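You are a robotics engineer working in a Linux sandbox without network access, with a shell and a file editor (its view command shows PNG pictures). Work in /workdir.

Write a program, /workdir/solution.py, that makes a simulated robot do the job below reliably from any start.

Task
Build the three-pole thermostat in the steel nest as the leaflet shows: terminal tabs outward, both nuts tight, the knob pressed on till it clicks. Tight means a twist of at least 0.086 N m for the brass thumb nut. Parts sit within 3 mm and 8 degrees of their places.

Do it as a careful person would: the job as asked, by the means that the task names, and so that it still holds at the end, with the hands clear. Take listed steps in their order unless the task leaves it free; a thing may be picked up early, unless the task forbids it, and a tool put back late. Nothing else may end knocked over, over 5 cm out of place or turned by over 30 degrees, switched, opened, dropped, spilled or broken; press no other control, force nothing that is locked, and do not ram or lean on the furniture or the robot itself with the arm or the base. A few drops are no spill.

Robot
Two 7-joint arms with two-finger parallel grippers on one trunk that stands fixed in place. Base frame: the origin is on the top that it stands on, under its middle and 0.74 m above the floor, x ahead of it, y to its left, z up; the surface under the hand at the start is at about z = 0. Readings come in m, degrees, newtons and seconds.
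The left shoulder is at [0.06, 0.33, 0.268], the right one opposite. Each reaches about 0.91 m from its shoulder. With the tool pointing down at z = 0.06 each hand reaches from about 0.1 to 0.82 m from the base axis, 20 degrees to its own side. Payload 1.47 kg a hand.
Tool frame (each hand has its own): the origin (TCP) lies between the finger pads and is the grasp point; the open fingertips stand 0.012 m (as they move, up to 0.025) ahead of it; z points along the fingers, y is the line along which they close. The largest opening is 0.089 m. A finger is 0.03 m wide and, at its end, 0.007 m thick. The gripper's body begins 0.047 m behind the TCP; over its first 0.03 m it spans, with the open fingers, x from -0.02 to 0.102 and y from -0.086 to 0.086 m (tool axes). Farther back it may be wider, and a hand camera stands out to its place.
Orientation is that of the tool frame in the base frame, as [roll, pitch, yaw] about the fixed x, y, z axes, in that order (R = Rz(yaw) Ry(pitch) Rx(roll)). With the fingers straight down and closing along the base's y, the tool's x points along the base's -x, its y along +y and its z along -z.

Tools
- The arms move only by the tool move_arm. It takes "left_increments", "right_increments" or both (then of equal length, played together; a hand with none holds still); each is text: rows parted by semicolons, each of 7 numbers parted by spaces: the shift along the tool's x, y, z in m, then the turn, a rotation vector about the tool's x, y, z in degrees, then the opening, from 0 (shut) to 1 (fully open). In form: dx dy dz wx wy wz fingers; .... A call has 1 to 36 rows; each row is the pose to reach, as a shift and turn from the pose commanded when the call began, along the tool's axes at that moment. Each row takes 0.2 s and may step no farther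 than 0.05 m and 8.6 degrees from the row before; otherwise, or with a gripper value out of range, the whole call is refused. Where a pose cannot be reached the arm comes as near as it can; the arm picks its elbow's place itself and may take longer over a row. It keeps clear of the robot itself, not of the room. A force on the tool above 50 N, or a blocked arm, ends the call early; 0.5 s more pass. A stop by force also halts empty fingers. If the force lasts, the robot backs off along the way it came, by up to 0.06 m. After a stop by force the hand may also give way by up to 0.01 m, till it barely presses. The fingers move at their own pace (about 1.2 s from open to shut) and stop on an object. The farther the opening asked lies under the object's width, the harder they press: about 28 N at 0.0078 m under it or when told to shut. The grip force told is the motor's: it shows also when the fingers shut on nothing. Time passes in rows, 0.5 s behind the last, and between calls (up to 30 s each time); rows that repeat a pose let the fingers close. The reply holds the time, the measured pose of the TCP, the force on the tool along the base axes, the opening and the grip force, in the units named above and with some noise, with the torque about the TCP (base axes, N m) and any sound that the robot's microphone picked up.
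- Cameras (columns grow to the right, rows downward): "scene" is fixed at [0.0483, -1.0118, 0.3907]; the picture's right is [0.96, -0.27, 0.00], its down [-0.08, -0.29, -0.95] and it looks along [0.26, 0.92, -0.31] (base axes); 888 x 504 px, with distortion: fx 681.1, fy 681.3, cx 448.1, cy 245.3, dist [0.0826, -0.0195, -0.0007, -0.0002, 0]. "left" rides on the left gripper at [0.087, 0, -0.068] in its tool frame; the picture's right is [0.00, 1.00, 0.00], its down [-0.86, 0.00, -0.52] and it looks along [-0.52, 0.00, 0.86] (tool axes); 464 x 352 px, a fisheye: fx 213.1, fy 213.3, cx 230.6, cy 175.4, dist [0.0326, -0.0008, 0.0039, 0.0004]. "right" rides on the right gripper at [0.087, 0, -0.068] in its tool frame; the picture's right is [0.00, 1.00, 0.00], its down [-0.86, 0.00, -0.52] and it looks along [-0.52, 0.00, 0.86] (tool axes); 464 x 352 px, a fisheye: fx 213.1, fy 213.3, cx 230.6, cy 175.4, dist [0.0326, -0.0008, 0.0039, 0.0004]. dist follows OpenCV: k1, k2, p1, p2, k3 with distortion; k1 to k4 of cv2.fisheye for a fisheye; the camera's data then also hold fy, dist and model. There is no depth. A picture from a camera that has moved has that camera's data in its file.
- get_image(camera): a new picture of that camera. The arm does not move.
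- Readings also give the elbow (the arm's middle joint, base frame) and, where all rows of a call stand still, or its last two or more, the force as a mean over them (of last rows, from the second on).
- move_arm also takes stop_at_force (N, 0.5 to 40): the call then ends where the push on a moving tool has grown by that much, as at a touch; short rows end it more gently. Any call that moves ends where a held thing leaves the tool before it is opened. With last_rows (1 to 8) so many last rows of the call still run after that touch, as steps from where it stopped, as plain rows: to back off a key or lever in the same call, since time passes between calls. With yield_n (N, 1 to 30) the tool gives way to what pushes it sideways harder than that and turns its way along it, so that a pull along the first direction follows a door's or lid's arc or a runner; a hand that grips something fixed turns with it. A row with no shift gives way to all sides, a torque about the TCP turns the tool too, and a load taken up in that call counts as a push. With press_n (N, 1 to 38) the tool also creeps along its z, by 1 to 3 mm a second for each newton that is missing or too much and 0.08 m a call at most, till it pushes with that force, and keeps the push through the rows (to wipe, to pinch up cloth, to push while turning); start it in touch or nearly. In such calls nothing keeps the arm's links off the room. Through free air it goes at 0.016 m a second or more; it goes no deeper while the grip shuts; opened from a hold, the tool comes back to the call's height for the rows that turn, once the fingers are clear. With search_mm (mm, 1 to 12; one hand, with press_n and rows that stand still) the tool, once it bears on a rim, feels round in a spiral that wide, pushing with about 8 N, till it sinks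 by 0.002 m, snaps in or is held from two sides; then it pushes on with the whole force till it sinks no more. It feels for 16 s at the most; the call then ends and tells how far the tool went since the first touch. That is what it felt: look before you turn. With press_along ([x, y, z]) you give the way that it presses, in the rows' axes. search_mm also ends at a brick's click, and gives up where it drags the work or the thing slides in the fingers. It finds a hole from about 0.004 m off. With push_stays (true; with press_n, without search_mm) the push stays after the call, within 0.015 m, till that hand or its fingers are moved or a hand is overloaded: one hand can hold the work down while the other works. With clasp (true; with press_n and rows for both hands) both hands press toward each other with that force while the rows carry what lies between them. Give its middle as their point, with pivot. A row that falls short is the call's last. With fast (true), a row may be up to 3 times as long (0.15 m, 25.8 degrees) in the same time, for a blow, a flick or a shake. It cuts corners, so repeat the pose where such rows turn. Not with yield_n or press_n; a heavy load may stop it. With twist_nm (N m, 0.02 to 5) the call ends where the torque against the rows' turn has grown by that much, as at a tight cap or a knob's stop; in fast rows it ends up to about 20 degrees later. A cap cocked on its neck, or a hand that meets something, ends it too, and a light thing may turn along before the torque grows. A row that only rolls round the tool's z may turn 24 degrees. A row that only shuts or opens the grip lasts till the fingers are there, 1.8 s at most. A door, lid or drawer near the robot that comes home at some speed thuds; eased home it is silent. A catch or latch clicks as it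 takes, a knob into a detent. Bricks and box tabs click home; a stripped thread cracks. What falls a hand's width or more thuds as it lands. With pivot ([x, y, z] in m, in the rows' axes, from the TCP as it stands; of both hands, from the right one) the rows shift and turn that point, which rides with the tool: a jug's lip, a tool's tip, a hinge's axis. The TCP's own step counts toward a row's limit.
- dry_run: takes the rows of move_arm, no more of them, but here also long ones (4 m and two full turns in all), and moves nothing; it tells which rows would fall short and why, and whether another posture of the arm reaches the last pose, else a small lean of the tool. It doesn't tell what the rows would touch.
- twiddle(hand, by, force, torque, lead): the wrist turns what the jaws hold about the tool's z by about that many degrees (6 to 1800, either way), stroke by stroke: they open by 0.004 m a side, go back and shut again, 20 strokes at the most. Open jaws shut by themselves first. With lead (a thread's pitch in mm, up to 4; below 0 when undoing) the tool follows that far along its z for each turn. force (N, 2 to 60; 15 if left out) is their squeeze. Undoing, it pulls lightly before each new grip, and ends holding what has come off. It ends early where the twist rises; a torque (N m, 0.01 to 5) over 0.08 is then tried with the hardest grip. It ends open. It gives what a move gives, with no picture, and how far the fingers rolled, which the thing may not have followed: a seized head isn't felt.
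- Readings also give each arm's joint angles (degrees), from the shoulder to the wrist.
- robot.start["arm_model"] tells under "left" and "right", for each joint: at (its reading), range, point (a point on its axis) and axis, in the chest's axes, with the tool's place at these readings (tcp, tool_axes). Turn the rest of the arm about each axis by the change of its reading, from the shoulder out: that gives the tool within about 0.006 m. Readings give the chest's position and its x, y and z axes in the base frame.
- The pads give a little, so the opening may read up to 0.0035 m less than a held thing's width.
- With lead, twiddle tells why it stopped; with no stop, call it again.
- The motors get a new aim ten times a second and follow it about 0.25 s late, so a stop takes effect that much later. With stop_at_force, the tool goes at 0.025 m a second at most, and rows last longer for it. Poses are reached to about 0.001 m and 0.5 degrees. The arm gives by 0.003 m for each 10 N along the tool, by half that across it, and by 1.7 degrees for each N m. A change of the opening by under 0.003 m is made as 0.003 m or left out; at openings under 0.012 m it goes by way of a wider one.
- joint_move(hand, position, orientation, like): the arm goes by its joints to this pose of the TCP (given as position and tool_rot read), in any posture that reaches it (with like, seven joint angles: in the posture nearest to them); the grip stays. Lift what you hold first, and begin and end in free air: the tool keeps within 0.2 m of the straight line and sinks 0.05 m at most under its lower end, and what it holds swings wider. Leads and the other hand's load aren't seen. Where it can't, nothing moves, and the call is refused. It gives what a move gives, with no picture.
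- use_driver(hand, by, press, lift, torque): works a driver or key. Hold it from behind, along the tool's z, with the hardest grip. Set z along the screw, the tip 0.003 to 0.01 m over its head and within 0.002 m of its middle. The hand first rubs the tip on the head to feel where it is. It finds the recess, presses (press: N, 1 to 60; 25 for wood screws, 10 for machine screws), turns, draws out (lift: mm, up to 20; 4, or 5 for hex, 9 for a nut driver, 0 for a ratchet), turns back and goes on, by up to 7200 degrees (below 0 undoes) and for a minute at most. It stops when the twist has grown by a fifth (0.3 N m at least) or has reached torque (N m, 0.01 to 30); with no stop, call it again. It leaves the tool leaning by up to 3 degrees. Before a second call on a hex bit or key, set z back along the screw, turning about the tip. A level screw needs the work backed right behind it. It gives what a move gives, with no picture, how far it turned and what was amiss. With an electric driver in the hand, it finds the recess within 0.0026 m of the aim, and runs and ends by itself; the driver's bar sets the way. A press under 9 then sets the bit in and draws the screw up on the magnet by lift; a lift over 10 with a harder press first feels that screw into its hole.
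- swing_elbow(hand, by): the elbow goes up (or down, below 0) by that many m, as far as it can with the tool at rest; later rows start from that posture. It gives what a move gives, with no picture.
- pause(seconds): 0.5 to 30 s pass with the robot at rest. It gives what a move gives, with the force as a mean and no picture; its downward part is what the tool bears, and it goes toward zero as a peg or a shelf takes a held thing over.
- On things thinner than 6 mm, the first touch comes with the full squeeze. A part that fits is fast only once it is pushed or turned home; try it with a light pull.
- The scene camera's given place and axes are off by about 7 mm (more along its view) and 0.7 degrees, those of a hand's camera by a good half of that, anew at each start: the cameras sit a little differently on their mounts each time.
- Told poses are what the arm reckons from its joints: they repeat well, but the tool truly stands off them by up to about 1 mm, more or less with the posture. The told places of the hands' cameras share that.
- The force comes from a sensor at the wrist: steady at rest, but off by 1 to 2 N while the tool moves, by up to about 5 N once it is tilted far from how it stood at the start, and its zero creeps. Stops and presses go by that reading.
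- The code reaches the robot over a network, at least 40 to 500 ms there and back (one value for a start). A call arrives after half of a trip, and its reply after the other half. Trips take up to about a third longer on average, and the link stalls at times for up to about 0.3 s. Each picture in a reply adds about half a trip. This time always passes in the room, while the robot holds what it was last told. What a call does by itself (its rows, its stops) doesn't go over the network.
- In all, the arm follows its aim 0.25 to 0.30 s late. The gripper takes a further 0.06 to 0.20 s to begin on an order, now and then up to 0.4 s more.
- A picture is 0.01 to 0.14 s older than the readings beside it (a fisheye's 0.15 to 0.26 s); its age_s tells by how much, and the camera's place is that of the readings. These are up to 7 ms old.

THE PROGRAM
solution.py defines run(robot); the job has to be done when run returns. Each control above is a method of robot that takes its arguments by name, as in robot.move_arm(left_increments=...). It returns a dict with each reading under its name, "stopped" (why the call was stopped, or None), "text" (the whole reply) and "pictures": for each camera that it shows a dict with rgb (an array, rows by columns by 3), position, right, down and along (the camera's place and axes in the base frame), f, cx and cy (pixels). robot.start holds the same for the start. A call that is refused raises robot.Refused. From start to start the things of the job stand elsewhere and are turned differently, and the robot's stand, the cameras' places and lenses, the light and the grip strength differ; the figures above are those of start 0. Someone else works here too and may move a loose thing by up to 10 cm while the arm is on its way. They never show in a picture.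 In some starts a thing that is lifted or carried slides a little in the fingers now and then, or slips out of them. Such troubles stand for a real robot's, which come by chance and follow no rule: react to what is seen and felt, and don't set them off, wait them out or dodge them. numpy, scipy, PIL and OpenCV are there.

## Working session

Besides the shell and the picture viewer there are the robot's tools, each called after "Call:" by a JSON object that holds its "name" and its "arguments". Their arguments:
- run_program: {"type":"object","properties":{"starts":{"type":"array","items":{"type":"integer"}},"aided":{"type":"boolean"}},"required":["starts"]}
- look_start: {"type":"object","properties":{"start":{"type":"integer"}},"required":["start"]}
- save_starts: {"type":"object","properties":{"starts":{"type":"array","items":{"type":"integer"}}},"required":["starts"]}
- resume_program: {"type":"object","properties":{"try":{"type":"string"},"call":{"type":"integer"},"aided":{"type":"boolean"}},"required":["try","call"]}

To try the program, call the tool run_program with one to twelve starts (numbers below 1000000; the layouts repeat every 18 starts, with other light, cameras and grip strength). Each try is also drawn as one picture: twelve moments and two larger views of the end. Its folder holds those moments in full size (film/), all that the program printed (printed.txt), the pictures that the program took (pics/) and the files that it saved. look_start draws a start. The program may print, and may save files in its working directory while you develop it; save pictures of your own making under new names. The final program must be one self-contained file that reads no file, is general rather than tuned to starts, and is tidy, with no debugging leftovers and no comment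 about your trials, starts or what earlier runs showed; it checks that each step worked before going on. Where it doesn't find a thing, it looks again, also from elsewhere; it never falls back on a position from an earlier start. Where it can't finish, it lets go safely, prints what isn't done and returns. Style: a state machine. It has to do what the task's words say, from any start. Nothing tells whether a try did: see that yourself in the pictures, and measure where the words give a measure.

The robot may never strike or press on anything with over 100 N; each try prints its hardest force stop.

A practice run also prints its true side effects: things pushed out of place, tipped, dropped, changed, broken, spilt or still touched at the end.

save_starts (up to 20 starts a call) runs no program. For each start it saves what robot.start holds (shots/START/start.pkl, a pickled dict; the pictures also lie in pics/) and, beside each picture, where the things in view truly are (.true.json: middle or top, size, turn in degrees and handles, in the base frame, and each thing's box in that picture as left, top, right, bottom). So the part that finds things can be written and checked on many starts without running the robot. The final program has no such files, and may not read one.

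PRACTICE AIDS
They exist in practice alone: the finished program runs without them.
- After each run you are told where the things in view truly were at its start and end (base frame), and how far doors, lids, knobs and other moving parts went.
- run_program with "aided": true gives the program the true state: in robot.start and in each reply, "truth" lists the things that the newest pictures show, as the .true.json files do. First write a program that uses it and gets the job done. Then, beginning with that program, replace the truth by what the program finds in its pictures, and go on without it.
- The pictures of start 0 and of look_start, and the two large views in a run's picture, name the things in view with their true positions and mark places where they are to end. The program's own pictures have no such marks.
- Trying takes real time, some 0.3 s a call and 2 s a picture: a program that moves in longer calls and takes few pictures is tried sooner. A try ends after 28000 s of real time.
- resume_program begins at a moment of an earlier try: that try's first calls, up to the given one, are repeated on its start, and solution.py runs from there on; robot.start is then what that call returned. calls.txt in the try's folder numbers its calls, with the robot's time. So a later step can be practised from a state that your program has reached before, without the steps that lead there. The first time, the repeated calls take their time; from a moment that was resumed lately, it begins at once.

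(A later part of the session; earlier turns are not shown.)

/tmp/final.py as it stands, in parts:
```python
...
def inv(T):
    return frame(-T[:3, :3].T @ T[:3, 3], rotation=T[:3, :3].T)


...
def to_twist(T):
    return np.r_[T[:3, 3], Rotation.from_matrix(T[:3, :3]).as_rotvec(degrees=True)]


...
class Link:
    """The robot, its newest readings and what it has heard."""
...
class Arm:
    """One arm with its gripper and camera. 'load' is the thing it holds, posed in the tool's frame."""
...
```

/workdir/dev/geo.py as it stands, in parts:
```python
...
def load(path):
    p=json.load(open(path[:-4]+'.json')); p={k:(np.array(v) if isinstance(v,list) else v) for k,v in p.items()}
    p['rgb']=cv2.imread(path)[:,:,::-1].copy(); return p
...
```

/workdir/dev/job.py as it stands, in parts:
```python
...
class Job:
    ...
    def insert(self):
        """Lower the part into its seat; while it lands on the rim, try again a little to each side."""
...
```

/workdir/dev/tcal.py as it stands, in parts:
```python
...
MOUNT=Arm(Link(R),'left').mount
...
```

View /tmp/a.png

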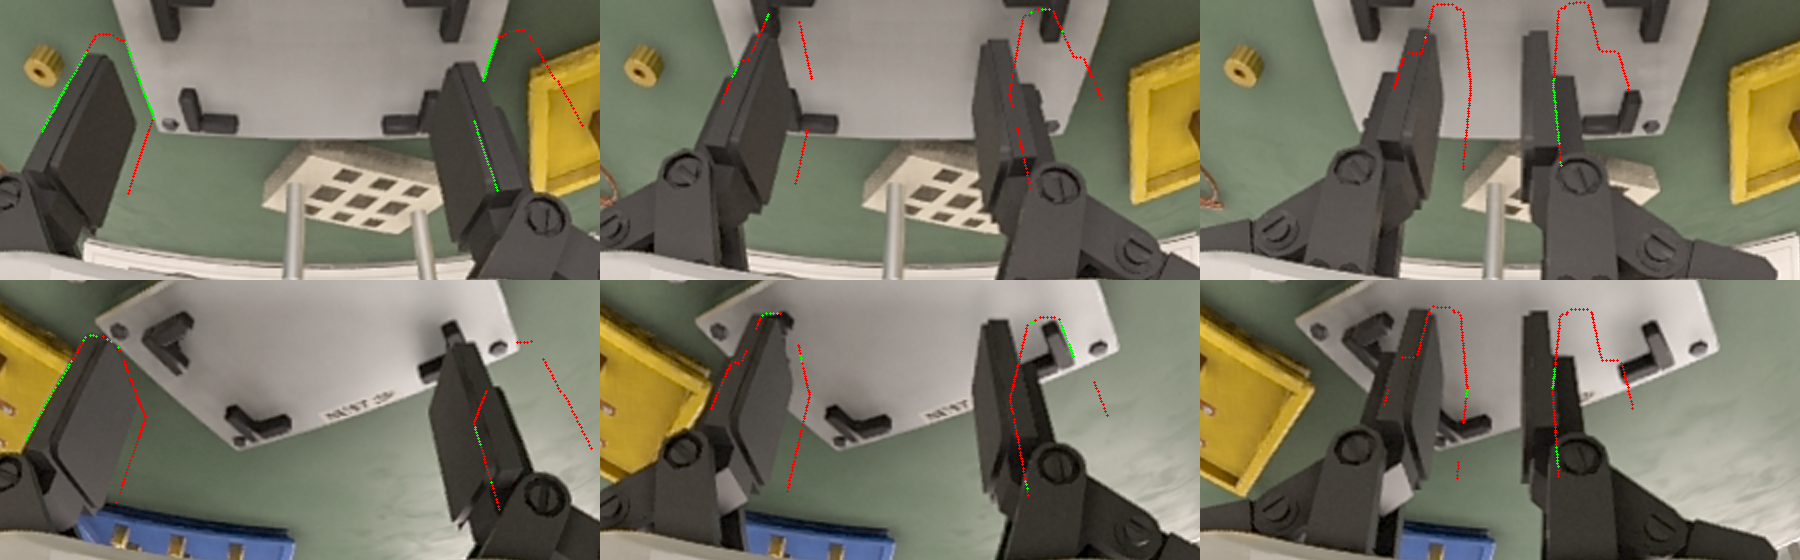

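Call:
{"name": "save_starts", "arguments": {"starts": [330]}}

```text
shots/330: start.pkl, pics/000_scene.true.json, pics/000_right.true.json, pics/000_left.true.json
```

```bash
cd /workdir/dev; cat > /tmp/t11.py <<'E'
import sys; sys.path.insert(0,'/workdir/dev')
from tcal import *
for n in (0,1,2,3,2001,2002):
    class R: start=pickle.load(open(f'/workdir/shots/{n}/start.pkl','rb'))
    print(n,[to_twist(inv(MOUNT)@Arm(Link(R),h).mount).round(2) for h in('left','right')])
E
OMP_NUM_THREADS=1 python /tmp/t11.py
```

```text
0 [array([0., 0., 0., 0., 0., 0.]), array([ 0.22, -0.35, -0.04,  0.02, -0.03, -0.03])]
1 [array([-0.15, -0.3 ,  0.34,  0.1 ,  0.06,  0.03]), array([ 0.45, -1.26, -0.  ,  0.08,  0.08, -0.02])]
2 [array([-0.1 , -0.6 , -0.36, -0.1 ,  0.06, -0.02]), array([ 0.7 , -0.33,  0.15, -0.11,  0.09,  0.04])]
3 [array([ 0.  , -0.02,  0.22, -0.01,  0.08, -0.01]), array([ 0.3 , -0.27,  0.07, -0.05,  0.07,  0.01])]
2001 [array([-0.1 , -0.11, -0.24, -0.17, -0.05, -0.08]), array([ 0.2 , -0.17, -0.1 , -0.15, -0.05, -0.01])]
2002 [array([ 0.2 ,  0.43,  0.26, -0.09,  0.  , -0.08]), array([-0.4 , -0.36,  0.02, -0.07,  0.02, -0.12])]
```

```bash
cd /workdir; cmp solution.py old/final063.py && echo same; wc -l solution.py; ls dev; ls runs | tail -15
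```

```text
same
2379 solution.py
arm.py
base.py
base2.py
bench.py
build.py
cal0.pkl
dbg.py
devlog.py
dropdata.py
exp1.py
exp2.py
exp3.py
exph.py
f1.py
f2.py
f3.py
f4.py
f5.py
fake.py
find.py
fitgeo.py
furn.pkl
geo.py
job.py
kin.py
kinds.py
lg.sh
lr.sh
ls.sh
mont.py
nest.pkl
nests.pkl
old
old2
parts.py
space.py
steps.py
tany.py
tbig.py
tcal.py
tdet.py
tools.py
tori.py
tpatch.py
tpinch.py
tright.py
truth.py
tstate.py
tstray.py
tstudy.py
vis.py
xbig.py
xdrop.py
xelb.py
xflip.py
xknob.py
xmid.py
xnut.py
xrec.py
xself.py
xshort.py
xstart.py
xtop.py
060_start12
061_start12
062_start12
063_start320
063_start321
063_start322
063_start323
063_start324
063_start325
063_start326
063_start327
063_start328
063_start329
063_start330
063_start331
```

```bash
cd /workdir/dev; cat arm.py; cat tcal.py
```

```text
from kinds import *
from devlog import *

FULL_OPENING = 88.9
LONGEST_STEP, FREE_STEP, CARRYING_STEP = 48.0, 35.0, 16.0
GIVE = 0.5


class Trouble(Exception):
    """Something did not go as planned."""


class NoWay(Trouble):
    """No free way leads to where a hand should go, so it has stayed where it was."""


class Link:
    """The robot, its newest readings and what it has heard."""

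    def __init__(self, robot):
        self.robot, self.latest, self.sounds = robot, robot.start, []

    def call(self, control, **arguments):
        """Use one of the robot's controls; returns why it was stopped, or None."""
        try:
            self.latest = getattr(self.robot, control)(**arguments)
        except self.robot.Refused as refusal:
            raise Trouble(f"{control} was refused: {refusal}") from None
        self.sounds += [line for line in self.latest["text"].splitlines() if line.startswith("heard")]
        log_call(self, control, arguments)  #dev
        return self.latest["stopped"]

    def heard(self, sound):
        return any(sound in line for line in self.sounds)


def apart(a, b):
    """The distance and the angle between two poses."""
    twist = to_twist(inv(a) @ b)
    return np.linalg.norm(twist[:3]), np.linalg.norm(twist[3:])


def line(start, end, step):
    """Evenly spaced poses that lead from the start to the end."""
    distance, angle = apart(start, end)
    count, twist = int(max(distance / step, angle / 7)) + 1, to_twist(inv(start) @ end)
    return [start @ from_twist(twist * k / count) for k in range(1, count + 1)]


class Arm:
    """One arm with its gripper and camera. 'load' is the thing it holds, posed in the tool's frame."""

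    def __init__(self, link, name):
        start = link.robot.start
        self.link, self.name, self.first_picture = link, name, start["pictures"][name]
        self.chain = Chain(start["arm_model"][name], np.array(start["chest position"]) * 1000)
        u, _, vt = np.linalg.svd(np.array([self.first_picture[axis] for axis in ("right", "down", "along")]).T)
        self.mount = inv(self.pose) @ frame(np.array(self.first_picture["position"]) * 1000, rotation=u @ vt)
        self.aim, self.opening, self.load = self.pose, FULL_OPENING, None
        self.column, self.rest, self.parked = column_model(*self.chain.shoulder), self.joints, True

    def reading(self, key):
        return np.array(self.link.latest[f"{self.name}_{key}"], float)

    @property
    def pose(self):
        turn = Rotation.from_euler("xyz", self.reading("tool_rot"), degrees=True)
        return frame(self.reading("position") * 1000, rotation=turn.as_matrix())

    @property
    def joints(self):
        return self.reading("joint angles")

    @property
    def width(self):
        return float(self.reading("gripper_width")) * 1000

    @property
    def force(self):
        return self.reading("wrist_force")

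    def limbs(self, joints):
        """The upper arm, the forearm with its outward bulges at both ends, and the wrist as solids."""
        links, points = self.chain.links(joints), self.chain.points
        elbow, wrist, flange = (apply(links[j], points[j]) for j in (3, 4, 6))
        shoulder, along = points[0] + 170 * unit(elbow - points[0]), unit(wrist - elbow)
        upper, lower = (np.sign(points[0, 1]) * links[j][:3, 1] for j in (3, 4))
        return [rod("unknown", 130, shoulder, elbow + 60 * unit(elbow - shoulder)),
                rod("unknown", 95, elbow + 62 * upper - 45 * along, elbow + 62 * upper + 130 * along),
                rod("unknown", 80, wrist + 48 * lower - 110 * along, wrist + 48 * lower + 35 * along),
                rod("unknown", 140, elbow, wrist + 45 * along), rod("unknown", 130, wrist, flange)]

    def solids(self, joints):
        return self.column + self.limbs(joints) + placed(hand_volume(FULL_OPENING), self.chain.forward(joints))

    def follow(self, poses, **options):
        """Play the poses as rows; returns why the motion was stopped, or None."""
        for first in range(0, len(poses), 22):
            rows, before = line(self.aim, poses[first], LONGEST_STEP) + poses[first + 1:first + 22], self.aim
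            numbers = [[*(to_twist(inv(before) @ T) / (1000, 1000, 1000, 1, 1, 1)), self.opening / FULL_OPENING]
                       for T in rows]
            text = ";".join(" ".join(f"{value:.5f}" for value in row) for row in numbers)
            stopped = self.link.call("move_arm", **{f"{self.name}_increments": text}, **options)
            if stopped and "row's line" not in stopped:
                self.aim = self.pose
                return stopped
            if stopped or "press_n" in options:
                way = unit((rows[-1] - before)[:3, 3]) if stopped else before[:3, 2]
                self.aim = frame(way * (way @ (self.pose - before)[:3, 3])) @ before
                return stopped
            self.aim = rows[-1]
            if apart(before, self.aim)[0] > 3:
                self.track()
        return None

    def track(self):
        """Rows count from the commanded pose, which is not told: keep the idea of it near the readings."""
        distance, angle = apart(self.aim, self.pose)
        gain = 0.3 if distance < 2.2 and angle < 1.5 else 1.0
        self.aim = self.aim @ from_twist(gain * to_twist(inv(self.aim) @ self.pose))

    def move(self, poses):
        """Play the poses through free air and come to rest."""
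        stopped = self.follow(poses + poses[-1:] * 2)
        if stopped:
            raise Trouble(stopped)

    def go(self, target):
        self.move(line(self.aim, target, CARRYING_STEP if self.load else FREE_STEP))

    def feel(self, target, force, step=1.5):
        """Move slowly to the target, or till the push has grown by the force; tells whether it touched."""
        return self.follow(line(self.aim, target, step) + [target], stop_at_force=force) is not None

    def press(self, force):
        """Push along the fingers for a moment and ease off again; returns the pose under the push."""
        self.follow([self.aim] * 4, press_n=force)
        pushed, eased = self.pose, self.aim
        self.aim = eased @ frame(GIVE * force * Z)
        self.follow([eased] * 2)
        return pushed

    def grip(self, opening):
        self.opening = float(np.clip(opening, 0, FULL_OPENING))
        self.follow([self.aim] * 3)

    def use(self, control, **arguments):
        """Use a control that leaves the hand at a pose of its own choosing."""
        stopped = self.link.call(control, hand=self.name, **arguments)
        self.aim = self.pose
        return stopped

    def lift_elbow(self, posture):
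        """Rows leave the elbow to the arm, which lets it sink to one side: bring it up to where the posture has it."""
        planned, actual = (apply(self.chain.links(q)[3], self.chain.points[3])[2] for q in (posture, self.joints))
        if planned > actual + 15:
            log("elbow", planned - actual, self.joints.round())  #dev
            stopped = self.link.call("swing_elbow", hand=self.name, by=float(planned - actual) / 1000)
            log("elbow now", stopped, self.joints.round(), apart(self.aim, self.pose))  #dev
            if stopped:
                raise Trouble(stopped)
            self.track()

    def swing(self, target, posture):
        """Go by the joints to a posture at the target; tells whether the robot knew a way there."""
        angles = Rotation.from_matrix(target[:3, :3]).as_euler("xyz", degrees=True)
        try:
            stopped = self.use("joint_move", position=(target[:3, 3] / 1000).tolist(), orientation=angles.tolist(),
                               like=posture.tolist())
        except Trouble as t:  #dev
            log("swing refused", t)  #dev
            return False  #dev
        except Trouble:
            return False
        if stopped:
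            raise Trouble(stopped)
        self.aim = target
        self.track()
        return True

    def turn_wrist(self, angle):
        """Turn the last joint and no other."""
        posture = self.joints + (0, 0, 0, 0, 0, 0, angle)
        self.swing(self.aim @ inv(self.chain.forward(self.joints)) @ self.chain.forward(posture), posture)

    def view_of(self, picture):
        return View(picture, self.pose, self.mount, finger_model(self.width) + knuckle_model(self.width))

    def look(self):
        reply = self.link.robot.get_image(camera=self.name)
        view = self.view_of(reply["pictures"][self.name])
        keep(view, self, reply.get("truth"))  #dev
        return view

    def calibrate(self, background):
        """Find how the camera sits on its mount from the fingers' outline at three openings."""
        views, twist = [], np.zeros(6)
        for opening in (FULL_OPENING, 56, 24):
            self.grip(opening)
            views.append((self.look(), self.width))
        for reach in (14, 10, 7, 5, 4, 3, 2, 2):
            levers, measures = [], []
            for view, width in views:
                view.pose = view.tool @ self.mount @ from_twist(twist)
                view.hand = placed(knuckle_model(width), view.tool)
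                edges = visible_edges(view, placed(finger_model(width), view.tool), background)
                measures.append(measure(view, edges, reach))
                levers.append(-leverage(edges, view.pose))
            offset, weight = np.hstack(measures)
            twist += robust_step(np.vstack(levers), offset, weight, (4, 4, 4, 0.3, 0.3, 0.3), twist, 0.25 * reach)
        log("cal", self.name, twist, np.mean((abs(offset) < 1) & (weight > 0.1)), len(offset))  #dev
        if np.mean((abs(offset) < 1) & (weight > 0.1)) < 0.7:
            raise Trouble(f"the {self.name} camera does not show the fingers clearly")
        self.mount = self.mount @ from_twist(twist)
        views[-1][0].hand += placed(finger_model(self.width), self.pose)
        return views[-1][0]
import sys,json; sys.path.insert(0,'/workdir/dev')
from tools import *
from job import *
import arm as A
def pic(d,n,h):
    p=json.load(open(f'/workdir/runs/{d}/pics/{n}_{h}.json')); p['rgb']=cv2.imread(f'/workdir/runs/{d}/pics/{n}_{h}.png')[...,::-1].copy(); return p
def campose(p):
    u,_,vt=np.linalg.svd(np.array([p[a] for a in('right','down','along')]).T); return frame(np.array(p['position'])*1000,rotation=u@vt)
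S=pickle.load(open('/workdir/shots/0/start.pkl','rb'))
class R: start=S
MOUNT=Arm(Link(R),'left').mount
class Replay(Arm):
    def __init__(s,d,h,ns): s.d,s.name,s.ns,s.mount,s.views=d,h,list(ns),MOUNT,[]
    def grip(s,o): s.w=o; s.p=pic(s.d,s.ns.pop(0),s.name)
    width=property(lambda s:s.w); pose=property(lambda s:campose(s.p)@inv(MOUNT))
    def look(s): s.views.append(s.view_of(s.p)); return s.views[-1]
def triples(d,h):
    ns=sorted(f.split('/')[-1][:3] for f in glob.glob(f'/workdir/runs/{d}/pics/*_{h}.json'))[1:30]
    P=[campose(pic(d,n,h)) for n in ns]
    return [ns[i:i+3] for i in range(len(ns)-2) if apart(P[i],P[i+2])[0]<2 and apart(P[i],P[i+2])[1]<1 and int(ns[i+2])-int(ns[i])<7]
if __name__=='__main__':
    DEV['file']=sys.stdout; d,h=sys.argv[1:3]; nest=Thing(NEST,frame((float(sys.argv[3]),float(sys.argv[4]),0),-90)); ims=[]
    for t in triples(d,h):
        a=Replay(d,h,t)
        try: a.calibrate(nest.solids); print(t,'ok')
        except Trouble: print(t,'FAILED')
        if len(ims)<3 or t==triples(d,h)[-1]:
            for v,w in zip(a.views,(88.9,56,24)):
                im=cv2.resize(np.ascontiguousarray((255*(v.rgb/255)**0.6).astype(np.uint8)[...,::-1]),None,fx=2,fy=2,interpolation=cv2.INTER_CUBIC)
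                e=visible_edges(v,placed(finger_model(w),v.tool),nest.solids); off,wt=measure(v,e,2)
                for (x,y),o,k in zip(v.project(e.point)[0],off,wt): cv2.circle(im,(int(2*x+1),int(2*y+1)),1,(0,255,0) if abs(o)<1 and k>0.1 else (0,0,255),-1)
                ims.append(im[380:660,150:750])
    cv2.imwrite('/tmp/a.png',grid(ims,3))
```

```bash
cd /workdir/dev; cat vis.py; grep -n "calibrat" *.py | grep -v "^t\|^x\|^f[0-9]\|^exp"
```

```text
from kin import *
import cv2
from collections import namedtuple

# Each material against the bench mat: log lightness, log red/green, log blue/green, then the spread of each.
TINTS = {
    "mat": (-0.05, 0.00, 0.00, 0.35, 0.05, 0.07), "blue": (0.05, -0.15, 0.88, 0.40, 0.15, 0.15),
    "yellow": (0.15, 0.48, -1.10, 0.30, 0.05, 0.35), "steel": (0.90, 0.21, 0.22, 0.30, 0.05, 0.07),
    "ceramic": (0.85, 0.28, 0.12, 0.25, 0.035, 0.04), "silver": (1.00, 0.26, 0.15, 0.30, 0.08, 0.11),
    "brass": (0.35, 0.41, -0.45, 0.45, 0.08, 0.28), "copper": (0.05, 0.68, -0.22, 0.45, 0.16, 0.20),
    "brown": (-0.25, 0.70, -0.25, 0.40, 0.12, 0.35), "black": (-0.80, 0.21, 0.18, 0.45, 0.08, 0.09),
    "finger": (-0.80, 0.21, 0.18, 0.45, 0.08, 0.09), "hole": (-0.60, 0.28, 0.00, 0.60, 0.14, 0.30),
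    "paper": (1.05, 0.26, 0.15, 0.30, 0.05, 0.07), "unknown": (0.0, 0.0, 0.0, 9.0, 9.0, 9.0),
}
MATERIALS = list(TINTS)
MAT, PAPER, UNKNOWN = map(MATERIALS.index, ("mat", "paper", "unknown"))
TINT_MEAN, TINT_SPREAD = np.hsplit(np.array(list(TINTS.values()), np.float32), 2)
TO_TINT = np.array([[1 / 3, 1 / 3, 1 / 3], [1, -1, 0], [0, -1, 1]], np.float32)
PALETTE = np.exp(TINT_MEAN @ np.linalg.inv(TO_TINT).T) * (66, 78, 57)

Solid = namedtuple("Solid", "shape pose half material fillet")


def box(material, x, y, z, fillet=0.0):
    """A box from its three (low, high) ranges."""
    ranges = np.array([x, y, z], float)
    return Solid("box", frame(ranges.mean(1)), abs(ranges[:, 1] - ranges[:, 0]) / 2, MATERIALS.index(material), fillet)


def rod(material, diameter, start, end, fillet=0.0):
    start, end = np.array(start, float), np.array(end, float)
    turn = Rotation.align_vectors([unit(end - start)], [Z])[0].as_matrix()
    half = np.array([diameter, diameter, np.linalg.norm(end - start)]) / 2
    return Solid("rod", frame((start + end) / 2, rotation=turn), half, MATERIALS.index(material), fillet)


def disc(material, diameter, z, x=0.0, y=0.0, fillet=0.0):
    half = np.array([diameter, diameter, z[1] - z[0]]) / 2
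    return Solid("rod", frame((x, y, (z[0] + z[1]) / 2)), half, MATERIALS.index(material), fillet)


def ring(material, diameter, wire, centre):
    half = np.array([diameter + wire, diameter + wire, wire]) / 2
    return Solid("ring", frame(centre), half, MATERIALS.index(material), wire / 2)


def span(width, middle=0.0):
    return middle - width / 2, middle + width / 2


def placed(solids, T):
    return [s._replace(pose=T @ s.pose) for s in solids]


def surface(solids, spacing):
    """Points all over the solids."""
    clouds = [np.zeros((0, 3))]
    for solid in solids:
        h = solid.half
        ticks = [np.linspace(-1, 1, 2 + int(2 * size / spacing)) for size in h]
        grid = np.stack(np.meshgrid(*ticks), -1).reshape(-1, 3)
        if solid.shape == "ring":
            grid = grid[abs(grid[:, :2]).max(1) == 1]
        grid = grid[abs(grid).max(1) == 1]
        if solid.shape != "box":
            grid[:, :2] /= np.maximum(np.hypot(grid[:, 0], grid[:, 1]), 1)[:, None]
        clouds.append(apply(solid.pose, grid * h))
    return np.concatenate(clouds)


def lowest(solids):
    drops = [(solid, *abs(solid.pose[2, :3]) * solid.half) for solid in solids]
    return min(solid.pose[2, 3] - z - (x + y if solid.shape == "box" else np.hypot(x, y)) for solid, x, y, z in drops)


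def gaps(solids, points, most):
    """How far each point lies from the nearest of the solids (below zero inside), up to a most."""
    result = np.full(len(points), float(most))
    for solid in solids:
        R, h = solid.pose[:3, :3], solid.half
        offsets = points - solid.pose[:3, 3]
        near = np.flatnonzero(np.all(abs(offsets) < abs(R) @ h + most, axis=1))
        q = abs(offsets[near] @ R)
        q = q - h if solid.shape == "box" else np.stack([np.hypot(q[:, 0], q[:, 1]) - h[0], q[:, 2] - h[2]], -1)
        result[near] = np.minimum(result[near], np.linalg.norm(np.maximum(q, 0), axis=1) + np.minimum(q.max(1), 0))
    return result


def normals_of(solid, points):
    """The outward normals at points of the solid's surface."""
    q = apply(inv(solid.pose), points) / solid.half
    if solid.shape == "box":
        local = np.sign(q) * (abs(q) > 0.9999)
    else:
        local = np.where(abs(q[:, 2:]) > 0.9999, q * Z, q * (1, 1, 0))
    return unit(local) @ solid.pose[:3, :3].T


def distance_to(solid, eye, rays):
    """How far each ray from the eye goes to the solid; infinite where it misses."""
    R, h = solid.pose[:3, :3], solid.half
    o, d = (eye - solid.pose[:3, 3]) @ R, rays @ R + 1e-12
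    if solid.shape == "ring":
        far = -o[2] / d[:, 2]
        radial = unit((o + far[:, None] * d) * (1, 1, 0))
        normal = unit(np.cross(np.cross(Z, radial), d))
        miss = abs(dot(radial * (h[0] - h[2]) - o, normal))
        return np.where((miss < h[2]) & (far > 0), far - h[2], np.inf)
    a, b = (-h - o) / d, (h - o) / d
    near, far = np.minimum(a, b), np.maximum(a, b)
    if solid.shape == "rod":
        flat = dot(d[:, :2], d[:, :2])
        middle = -(d[:, :2] @ o[:2]) / flat
        square = middle ** 2 - (o[:2] @ o[:2] - h[0] ** 2) / flat
        root = np.where(square > 0, np.sqrt(abs(square)), -np.inf)
        near[:, 0], far[:, 0] = middle - root, middle + root
    near, far = near.max(1), far.min(1)
    return np.where((near < far) & (near > 0), near, np.inf)


def cast(solids, eye, rays):
    """Distance, material and solid number of what each ray meets first (the bench top if nothing else)."""
    depth = np.where(rays[:, 2] < -1e-3, (-3.0 - eye[2]) / np.minimum(rays[:, 2], -1e-3), 1e5)
    material = np.where(depth < 1500, MAT, UNKNOWN)
    number = np.full(len(rays), -1)
    for i, solid in enumerate(solids):
        to_middle = solid.pose[:3, 3] - eye
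        chosen = np.flatnonzero((rays @ to_middle) ** 2 > to_middle @ to_middle - solid.half @ solid.half)
        if len(chosen):
            d = distance_to(solid, eye, rays[chosen])
            nearer = d < depth[chosen]
            chosen = chosen[nearer]
            depth[chosen], material[chosen], number[chosen] = d[nearer], solid.material, i
    return depth, material, number


def silhouette(solid, eye, spacing):
    """Points of the solid's outline as seen from the eye, and their outward normals."""
    R = solid.pose[:3, :3]
    o, h = (eye - solid.pose[:3, 3]) @ R, np.maximum(solid.half - solid.fillet, 0)

    def along(half):
        n = max(1, int(round(2 * half / spacing)))
        return ((np.arange(n) + 0.5) / n * 2 - 1)[:, None] * half

    pieces = []
    if solid.shape == "box":
        for k in range(3):
            i, j, e = (k + 1) % 3, (k + 2) % 3, np.eye(3)
            for si in (1, -1):
                for sj in (1, -1):
                    if (si * o[i] > h[i]) != (sj * o[j] > h[j]) and h[k] > 0.3:
                        points = si * h[i] * e[i] + sj * h[j] * e[j] + along(h[k]) * e[k]
                        pieces.append((points, e[k], si * e[i] + sj * e[j]))
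    else:
        angles = along(np.pi * h[0])[:, 0] / h[0]
        radial = np.stack([np.cos(angles), np.sin(angles), 0 * angles], -1)
        for side in (1, -1):
            if solid.shape == "ring":
                tangents = np.cross(Z, radial)
                pieces.append((radial * h[0], tangents, side * np.cross(tangents, radial * h[0] - o)))
                continue
            rim = radial[(side * o[2] > h[2]) != (radial @ o > h[0])]
            pieces.append((rim * h[0] + side * h[2] * Z, np.cross(Z, rim), rim + side * Z))
            if np.hypot(o[0], o[1]) > 1.2 * h[0] and h[2] > 0.3:
                angle = np.arctan2(o[1], o[0]) + side * np.arccos(h[0] / np.hypot(o[0], o[1]))
                out = np.array([np.cos(angle), np.sin(angle), 0])
                pieces.append((out * h[0] + along(h[2]) * Z, Z, out))
    points, normals = [np.zeros((0, 3))], [np.zeros((0, 3))]
    for p, tangent, outward in pieces:
        n = unit(np.cross(tangent, p - o))
        n *= np.sign(dot(n, outward))[:, None]
        points.append(p + solid.fillet * n)
        normals.append(n)
    return apply(solid.pose, np.concatenate(points)), np.concatenate(normals) @ R.T


class View:
    """A picture of a hand's fisheye camera, with the camera's pose and the hand's own solids."""

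    def __init__(self, picture, tool, mount, hand):
        self.rgb = np.asarray(picture["rgb"], np.float32)
        self.focal = np.array([picture["f"], picture["fy"]], float)
        self.centre = np.array([picture["cx"], picture["cy"]], float)
        self.dist = np.array(picture["dist"], float)
        self.tool, self.pose, self.hand = tool, tool @ mount, placed(hand, tool)

    @property
    def eye(self):
        return self.pose[:3, 3]

    def bent(self, angle):
        t, d = angle ** 2, self.dist
        return angle * (1 + t * (d[0] + t * (d[1] + t * (d[2] + t * d[3]))))

    def project(self, points):
        """Pixels of the points, and which of them lie in the picture."""
        q = (points - self.eye) @ self.pose[:3, :3]
        radius = np.hypot(q[..., 0], q[..., 1]) + 1e-9
        angle = np.arctan2(radius, q[..., 2])
        scale = self.bent(np.minimum(angle, 1.5)) / radius
        u, v = (q[..., k] * scale * self.focal[k] + self.centre[k] for k in (0, 1))
        height, width = self.rgb.shape[:2]
        return np.stack([u, v], -1), (u > 1) & (u < width - 2) & (v > 1) & (v < height - 2) & (angle < 1.05)

    def rays(self, stride):
        """The direction of every so many pixels."""
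        v, u = np.mgrid[:self.rgb.shape[0]:stride, :self.rgb.shape[1]:stride]
        plane = (np.stack([u, v], -1) + (stride - 1) / 2 - self.centre) / self.focal
        angles = np.linspace(0, 1.5, 60)
        angle = np.interp(np.linalg.norm(plane, axis=-1), self.bent(angles), angles)[..., None]
        return np.concatenate([unit(plane) * np.sin(angle), np.cos(angle)], -1) @ self.pose[:3, :3].T

    def sample(self, points):
        """Colours at a two-dimensional array of points."""
        return cv2.remap(self.rgb, self.project(points)[0].astype(np.float32), None, cv2.INTER_LINEAR)


Edges = namedtuple("Edges", "point normal pixel step solid")


def visible_edges(view, solids, others=(), spacing=2.0):
    """Outline points that the view shows between two unlike materials; an overhanging face only mirrors the mat."""
    eye, scene = view.eye, list(solids) + list(others) + view.hand
    pixel = np.linalg.norm(solids[0].pose[:3, 3] - eye) / view.focal[0]
    pieces = [silhouette(s, eye, spacing * pixel) for s in solids]
    point, normal = (np.concatenate([p[k] for p in pieces]) for k in (0, 1))
    number = np.concatenate([np.full(len(p[0]), i) for i, p in enumerate(pieces)])
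    own = np.array([s.material for s in solids])[number]
    slack = np.array([0.42 * s.fillet * (s.shape != "ring") for s in solids])[number]
    size = np.linalg.norm(point - eye, axis=1) / view.focal[0]
    offsets = np.stack([-1.5 * size, -0.4 * size, 0.4 * size + slack, 2.0 * size + slack])
    probes = point + offsets[..., None] * normal
    depth, material, _ = (a.reshape(4, -1) for a in cast(scene, eye, unit(probes - eye).reshape(-1, 3)))
    reach = size * view.focal[0]
    keep = (material[0] == own) & (material[1] == own) & (material[2] == material[3]) & (material[2] != own)
    keep &= (depth[2] > reach - 2.5 - 3 * size) & (depth[1] < reach + 6) & (material[2] != UNKNOWN) & (own != UNKNOWN)
    keep &= view.project(probes[3])[1] & view.project(probes[0])[1]
    inner = eye + np.minimum(depth[0], 2 * reach)[:, None] * unit(probes[0] - eye)
    upward = [normals_of(s, inner[number == i])[:, 2] * (s.shape == "box") for i, s in enumerate(solids)]
    keep &= np.concatenate(upward) > -0.3
    step = PALETTE[material[2]] - PALETTE[own]
    keep &= np.linalg.norm(step, axis=1) > 20
    return Edges(point[keep], normal[keep], size[keep], step[keep], number[keep])


def measure(view, edges, reach):
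    """For each edge point: how many pixels outward the picture has that edge, and how clearly."""
    if not len(edges.point):
        return np.zeros(0), np.zeros(0)
    offsets = np.arange(-reach - 3, reach + 3.1, 0.5)
    line = edges.point[:, None] + offsets[:, None] * (edges.normal * edges.pixel[:, None])[:, None]
    sideways = (np.cross(edges.normal, unit(edges.point - view.eye)) * edges.pixel[:, None])[:, None]
    profile = sum(view.sample(line + k * sideways) for k in (-1, 0, 1)) / 3
    x = np.arange(-4, 5) * 0.5
    kernel = x * np.exp(-x ** 2 / (2 * 0.7 ** 2))
    kernel = (kernel / (kernel @ x))[None].astype(np.float32)
    slope = cv2.filter2D(profile, -1, kernel)[:, 5:-5]
    sharp = np.linalg.norm(cv2.filter2D((profile / 255) ** 1.6, -1, kernel)[:, 5:-5], axis=-1)
    offsets, level = offsets[5:-5], profile[:, 5:-5].mean(-1)
    strength = np.linalg.norm(slope, axis=-1)
    agreement = dot(unit(stretch_hue(slope)), unit(stretch_hue(edges.step))[:, None])
    clarity = strength / (8 + 0.08 * level) * np.clip(0.6 + 0.8 * agreement, 0, 1)
    score = np.sqrt(clarity) * np.exp(-0.5 * (offsets / (0.8 * reach)) ** 2)
    peak = (strength[:, 1:-1] >= strength[:, :-2]) & (strength[:, 1:-1] > strength[:, 2:])
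    rows, best = np.arange(len(score)), 1 + np.argmax(score[:, 1:-1] * peak, axis=1)
    weight = np.clip(clarity[rows, best] - 0.2, 0, 1) * peak[rows, best - 1]
    near = np.clip(best[:, None] + np.arange(-1, 2), 1, len(offsets) - 2)
    best = near[rows, np.argmax(sharp[rows[:, None], near], axis=1)]
    left, middle, right = (sharp[rows, best + k] for k in (-1, 0, 1))
    shift = np.clip(0.5 * (left - right) / np.minimum(left - 2 * middle + right, -1e-9), -1, 1)
    return offsets[best] + 0.5 * shift, weight


def stretch_hue(colours):
    return 3 * colours - 2 * colours.mean(-1, keepdims=True)


Fit = namedtuple("Fit", "pose quality count")


def leverage(edges, about):
    """How many pixels each edge point moves for a twist (mm, degrees) in the frame 'about'."""
    normal, arm = edges.normal @ about[:3, :3], apply(inv(about), edges.point)
    return np.hstack([normal, np.radians(np.cross(arm, normal))]) / edges.pixel[:, None]


def robust_step(lever, offset, weight, slack, so_far, scale):
    """The step that best explains the offsets, held toward the start by the slack of each unknown."""
    stiffness, step = 1 / np.square(slack), np.zeros(len(slack))
    for _ in range(8):
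        w = weight / (1 + ((offset - lever @ step) / scale) ** 2) / 0.5
        step = np.linalg.solve(lever.T @ (lever * w[:, None]) + np.diag(stiffness),
                               lever.T @ (w * offset) - stiffness * so_far)
    return step


def fit(views, solids, pose, slack, others=(), about=None, reaches=(9, 6, 4, 3, 2, 2)):
    """Move a model, by a twist in the frame 'about', till its outline lies on the pictures' edges."""
    about = frame(pose[:3, 3]) if about is None else about
    local, twist = inv(about) @ pose, np.zeros(6)
    for reach in reaches:
        moved = about @ from_twist(twist)
        edges = [visible_edges(view, placed(solids, moved @ local), others) for view in views]
        offset, weight = np.hstack([measure(view, e, reach) for view, e in zip(views, edges)])
        lever = np.vstack([leverage(e, moved) for e in edges])
        step = robust_step(lever, offset, weight, slack, twist, 0.25 * reach)
        twist += step
    matched = (weight > 0.1) & (abs(offset - lever @ step) < 1.0)
    return Fit(about @ from_twist(twist) @ local, matched.sum() / max(len(matched), 1), matched.sum())
arm.py:195:    def calibrate(self, background):
fake.py:34:        return s.calibrate
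fake.py:35:    def calibrate(s):
fake.py:38:        s.uncalibrated=[]; return s.choose
job.py:21:        self.uncalibrated, self.arm, self.plan = list(self.arms), self.arms[0], None
job.py:63:            return self.calibrate
job.py:69:    def calibrate(self):
job.py:72:        arm = min(self.uncalibrated, key=lambda arm: np.linalg.norm(arm.pose[:3, 3] - nest.place))
job.py:75:        if len(self.uncalibrated) == 2:
job.py:81:        close_view = arm.calibrate(nest.solids)
job.py:91:        if len(self.uncalibrated) == 2:
job.py:95:        self.uncalibrated.remove(arm)
job.py:97:        return self.calibrate if self.uncalibrated else self.choose
job.py:440:        return self.calibrate if self.uncalibrated else self.survey
```

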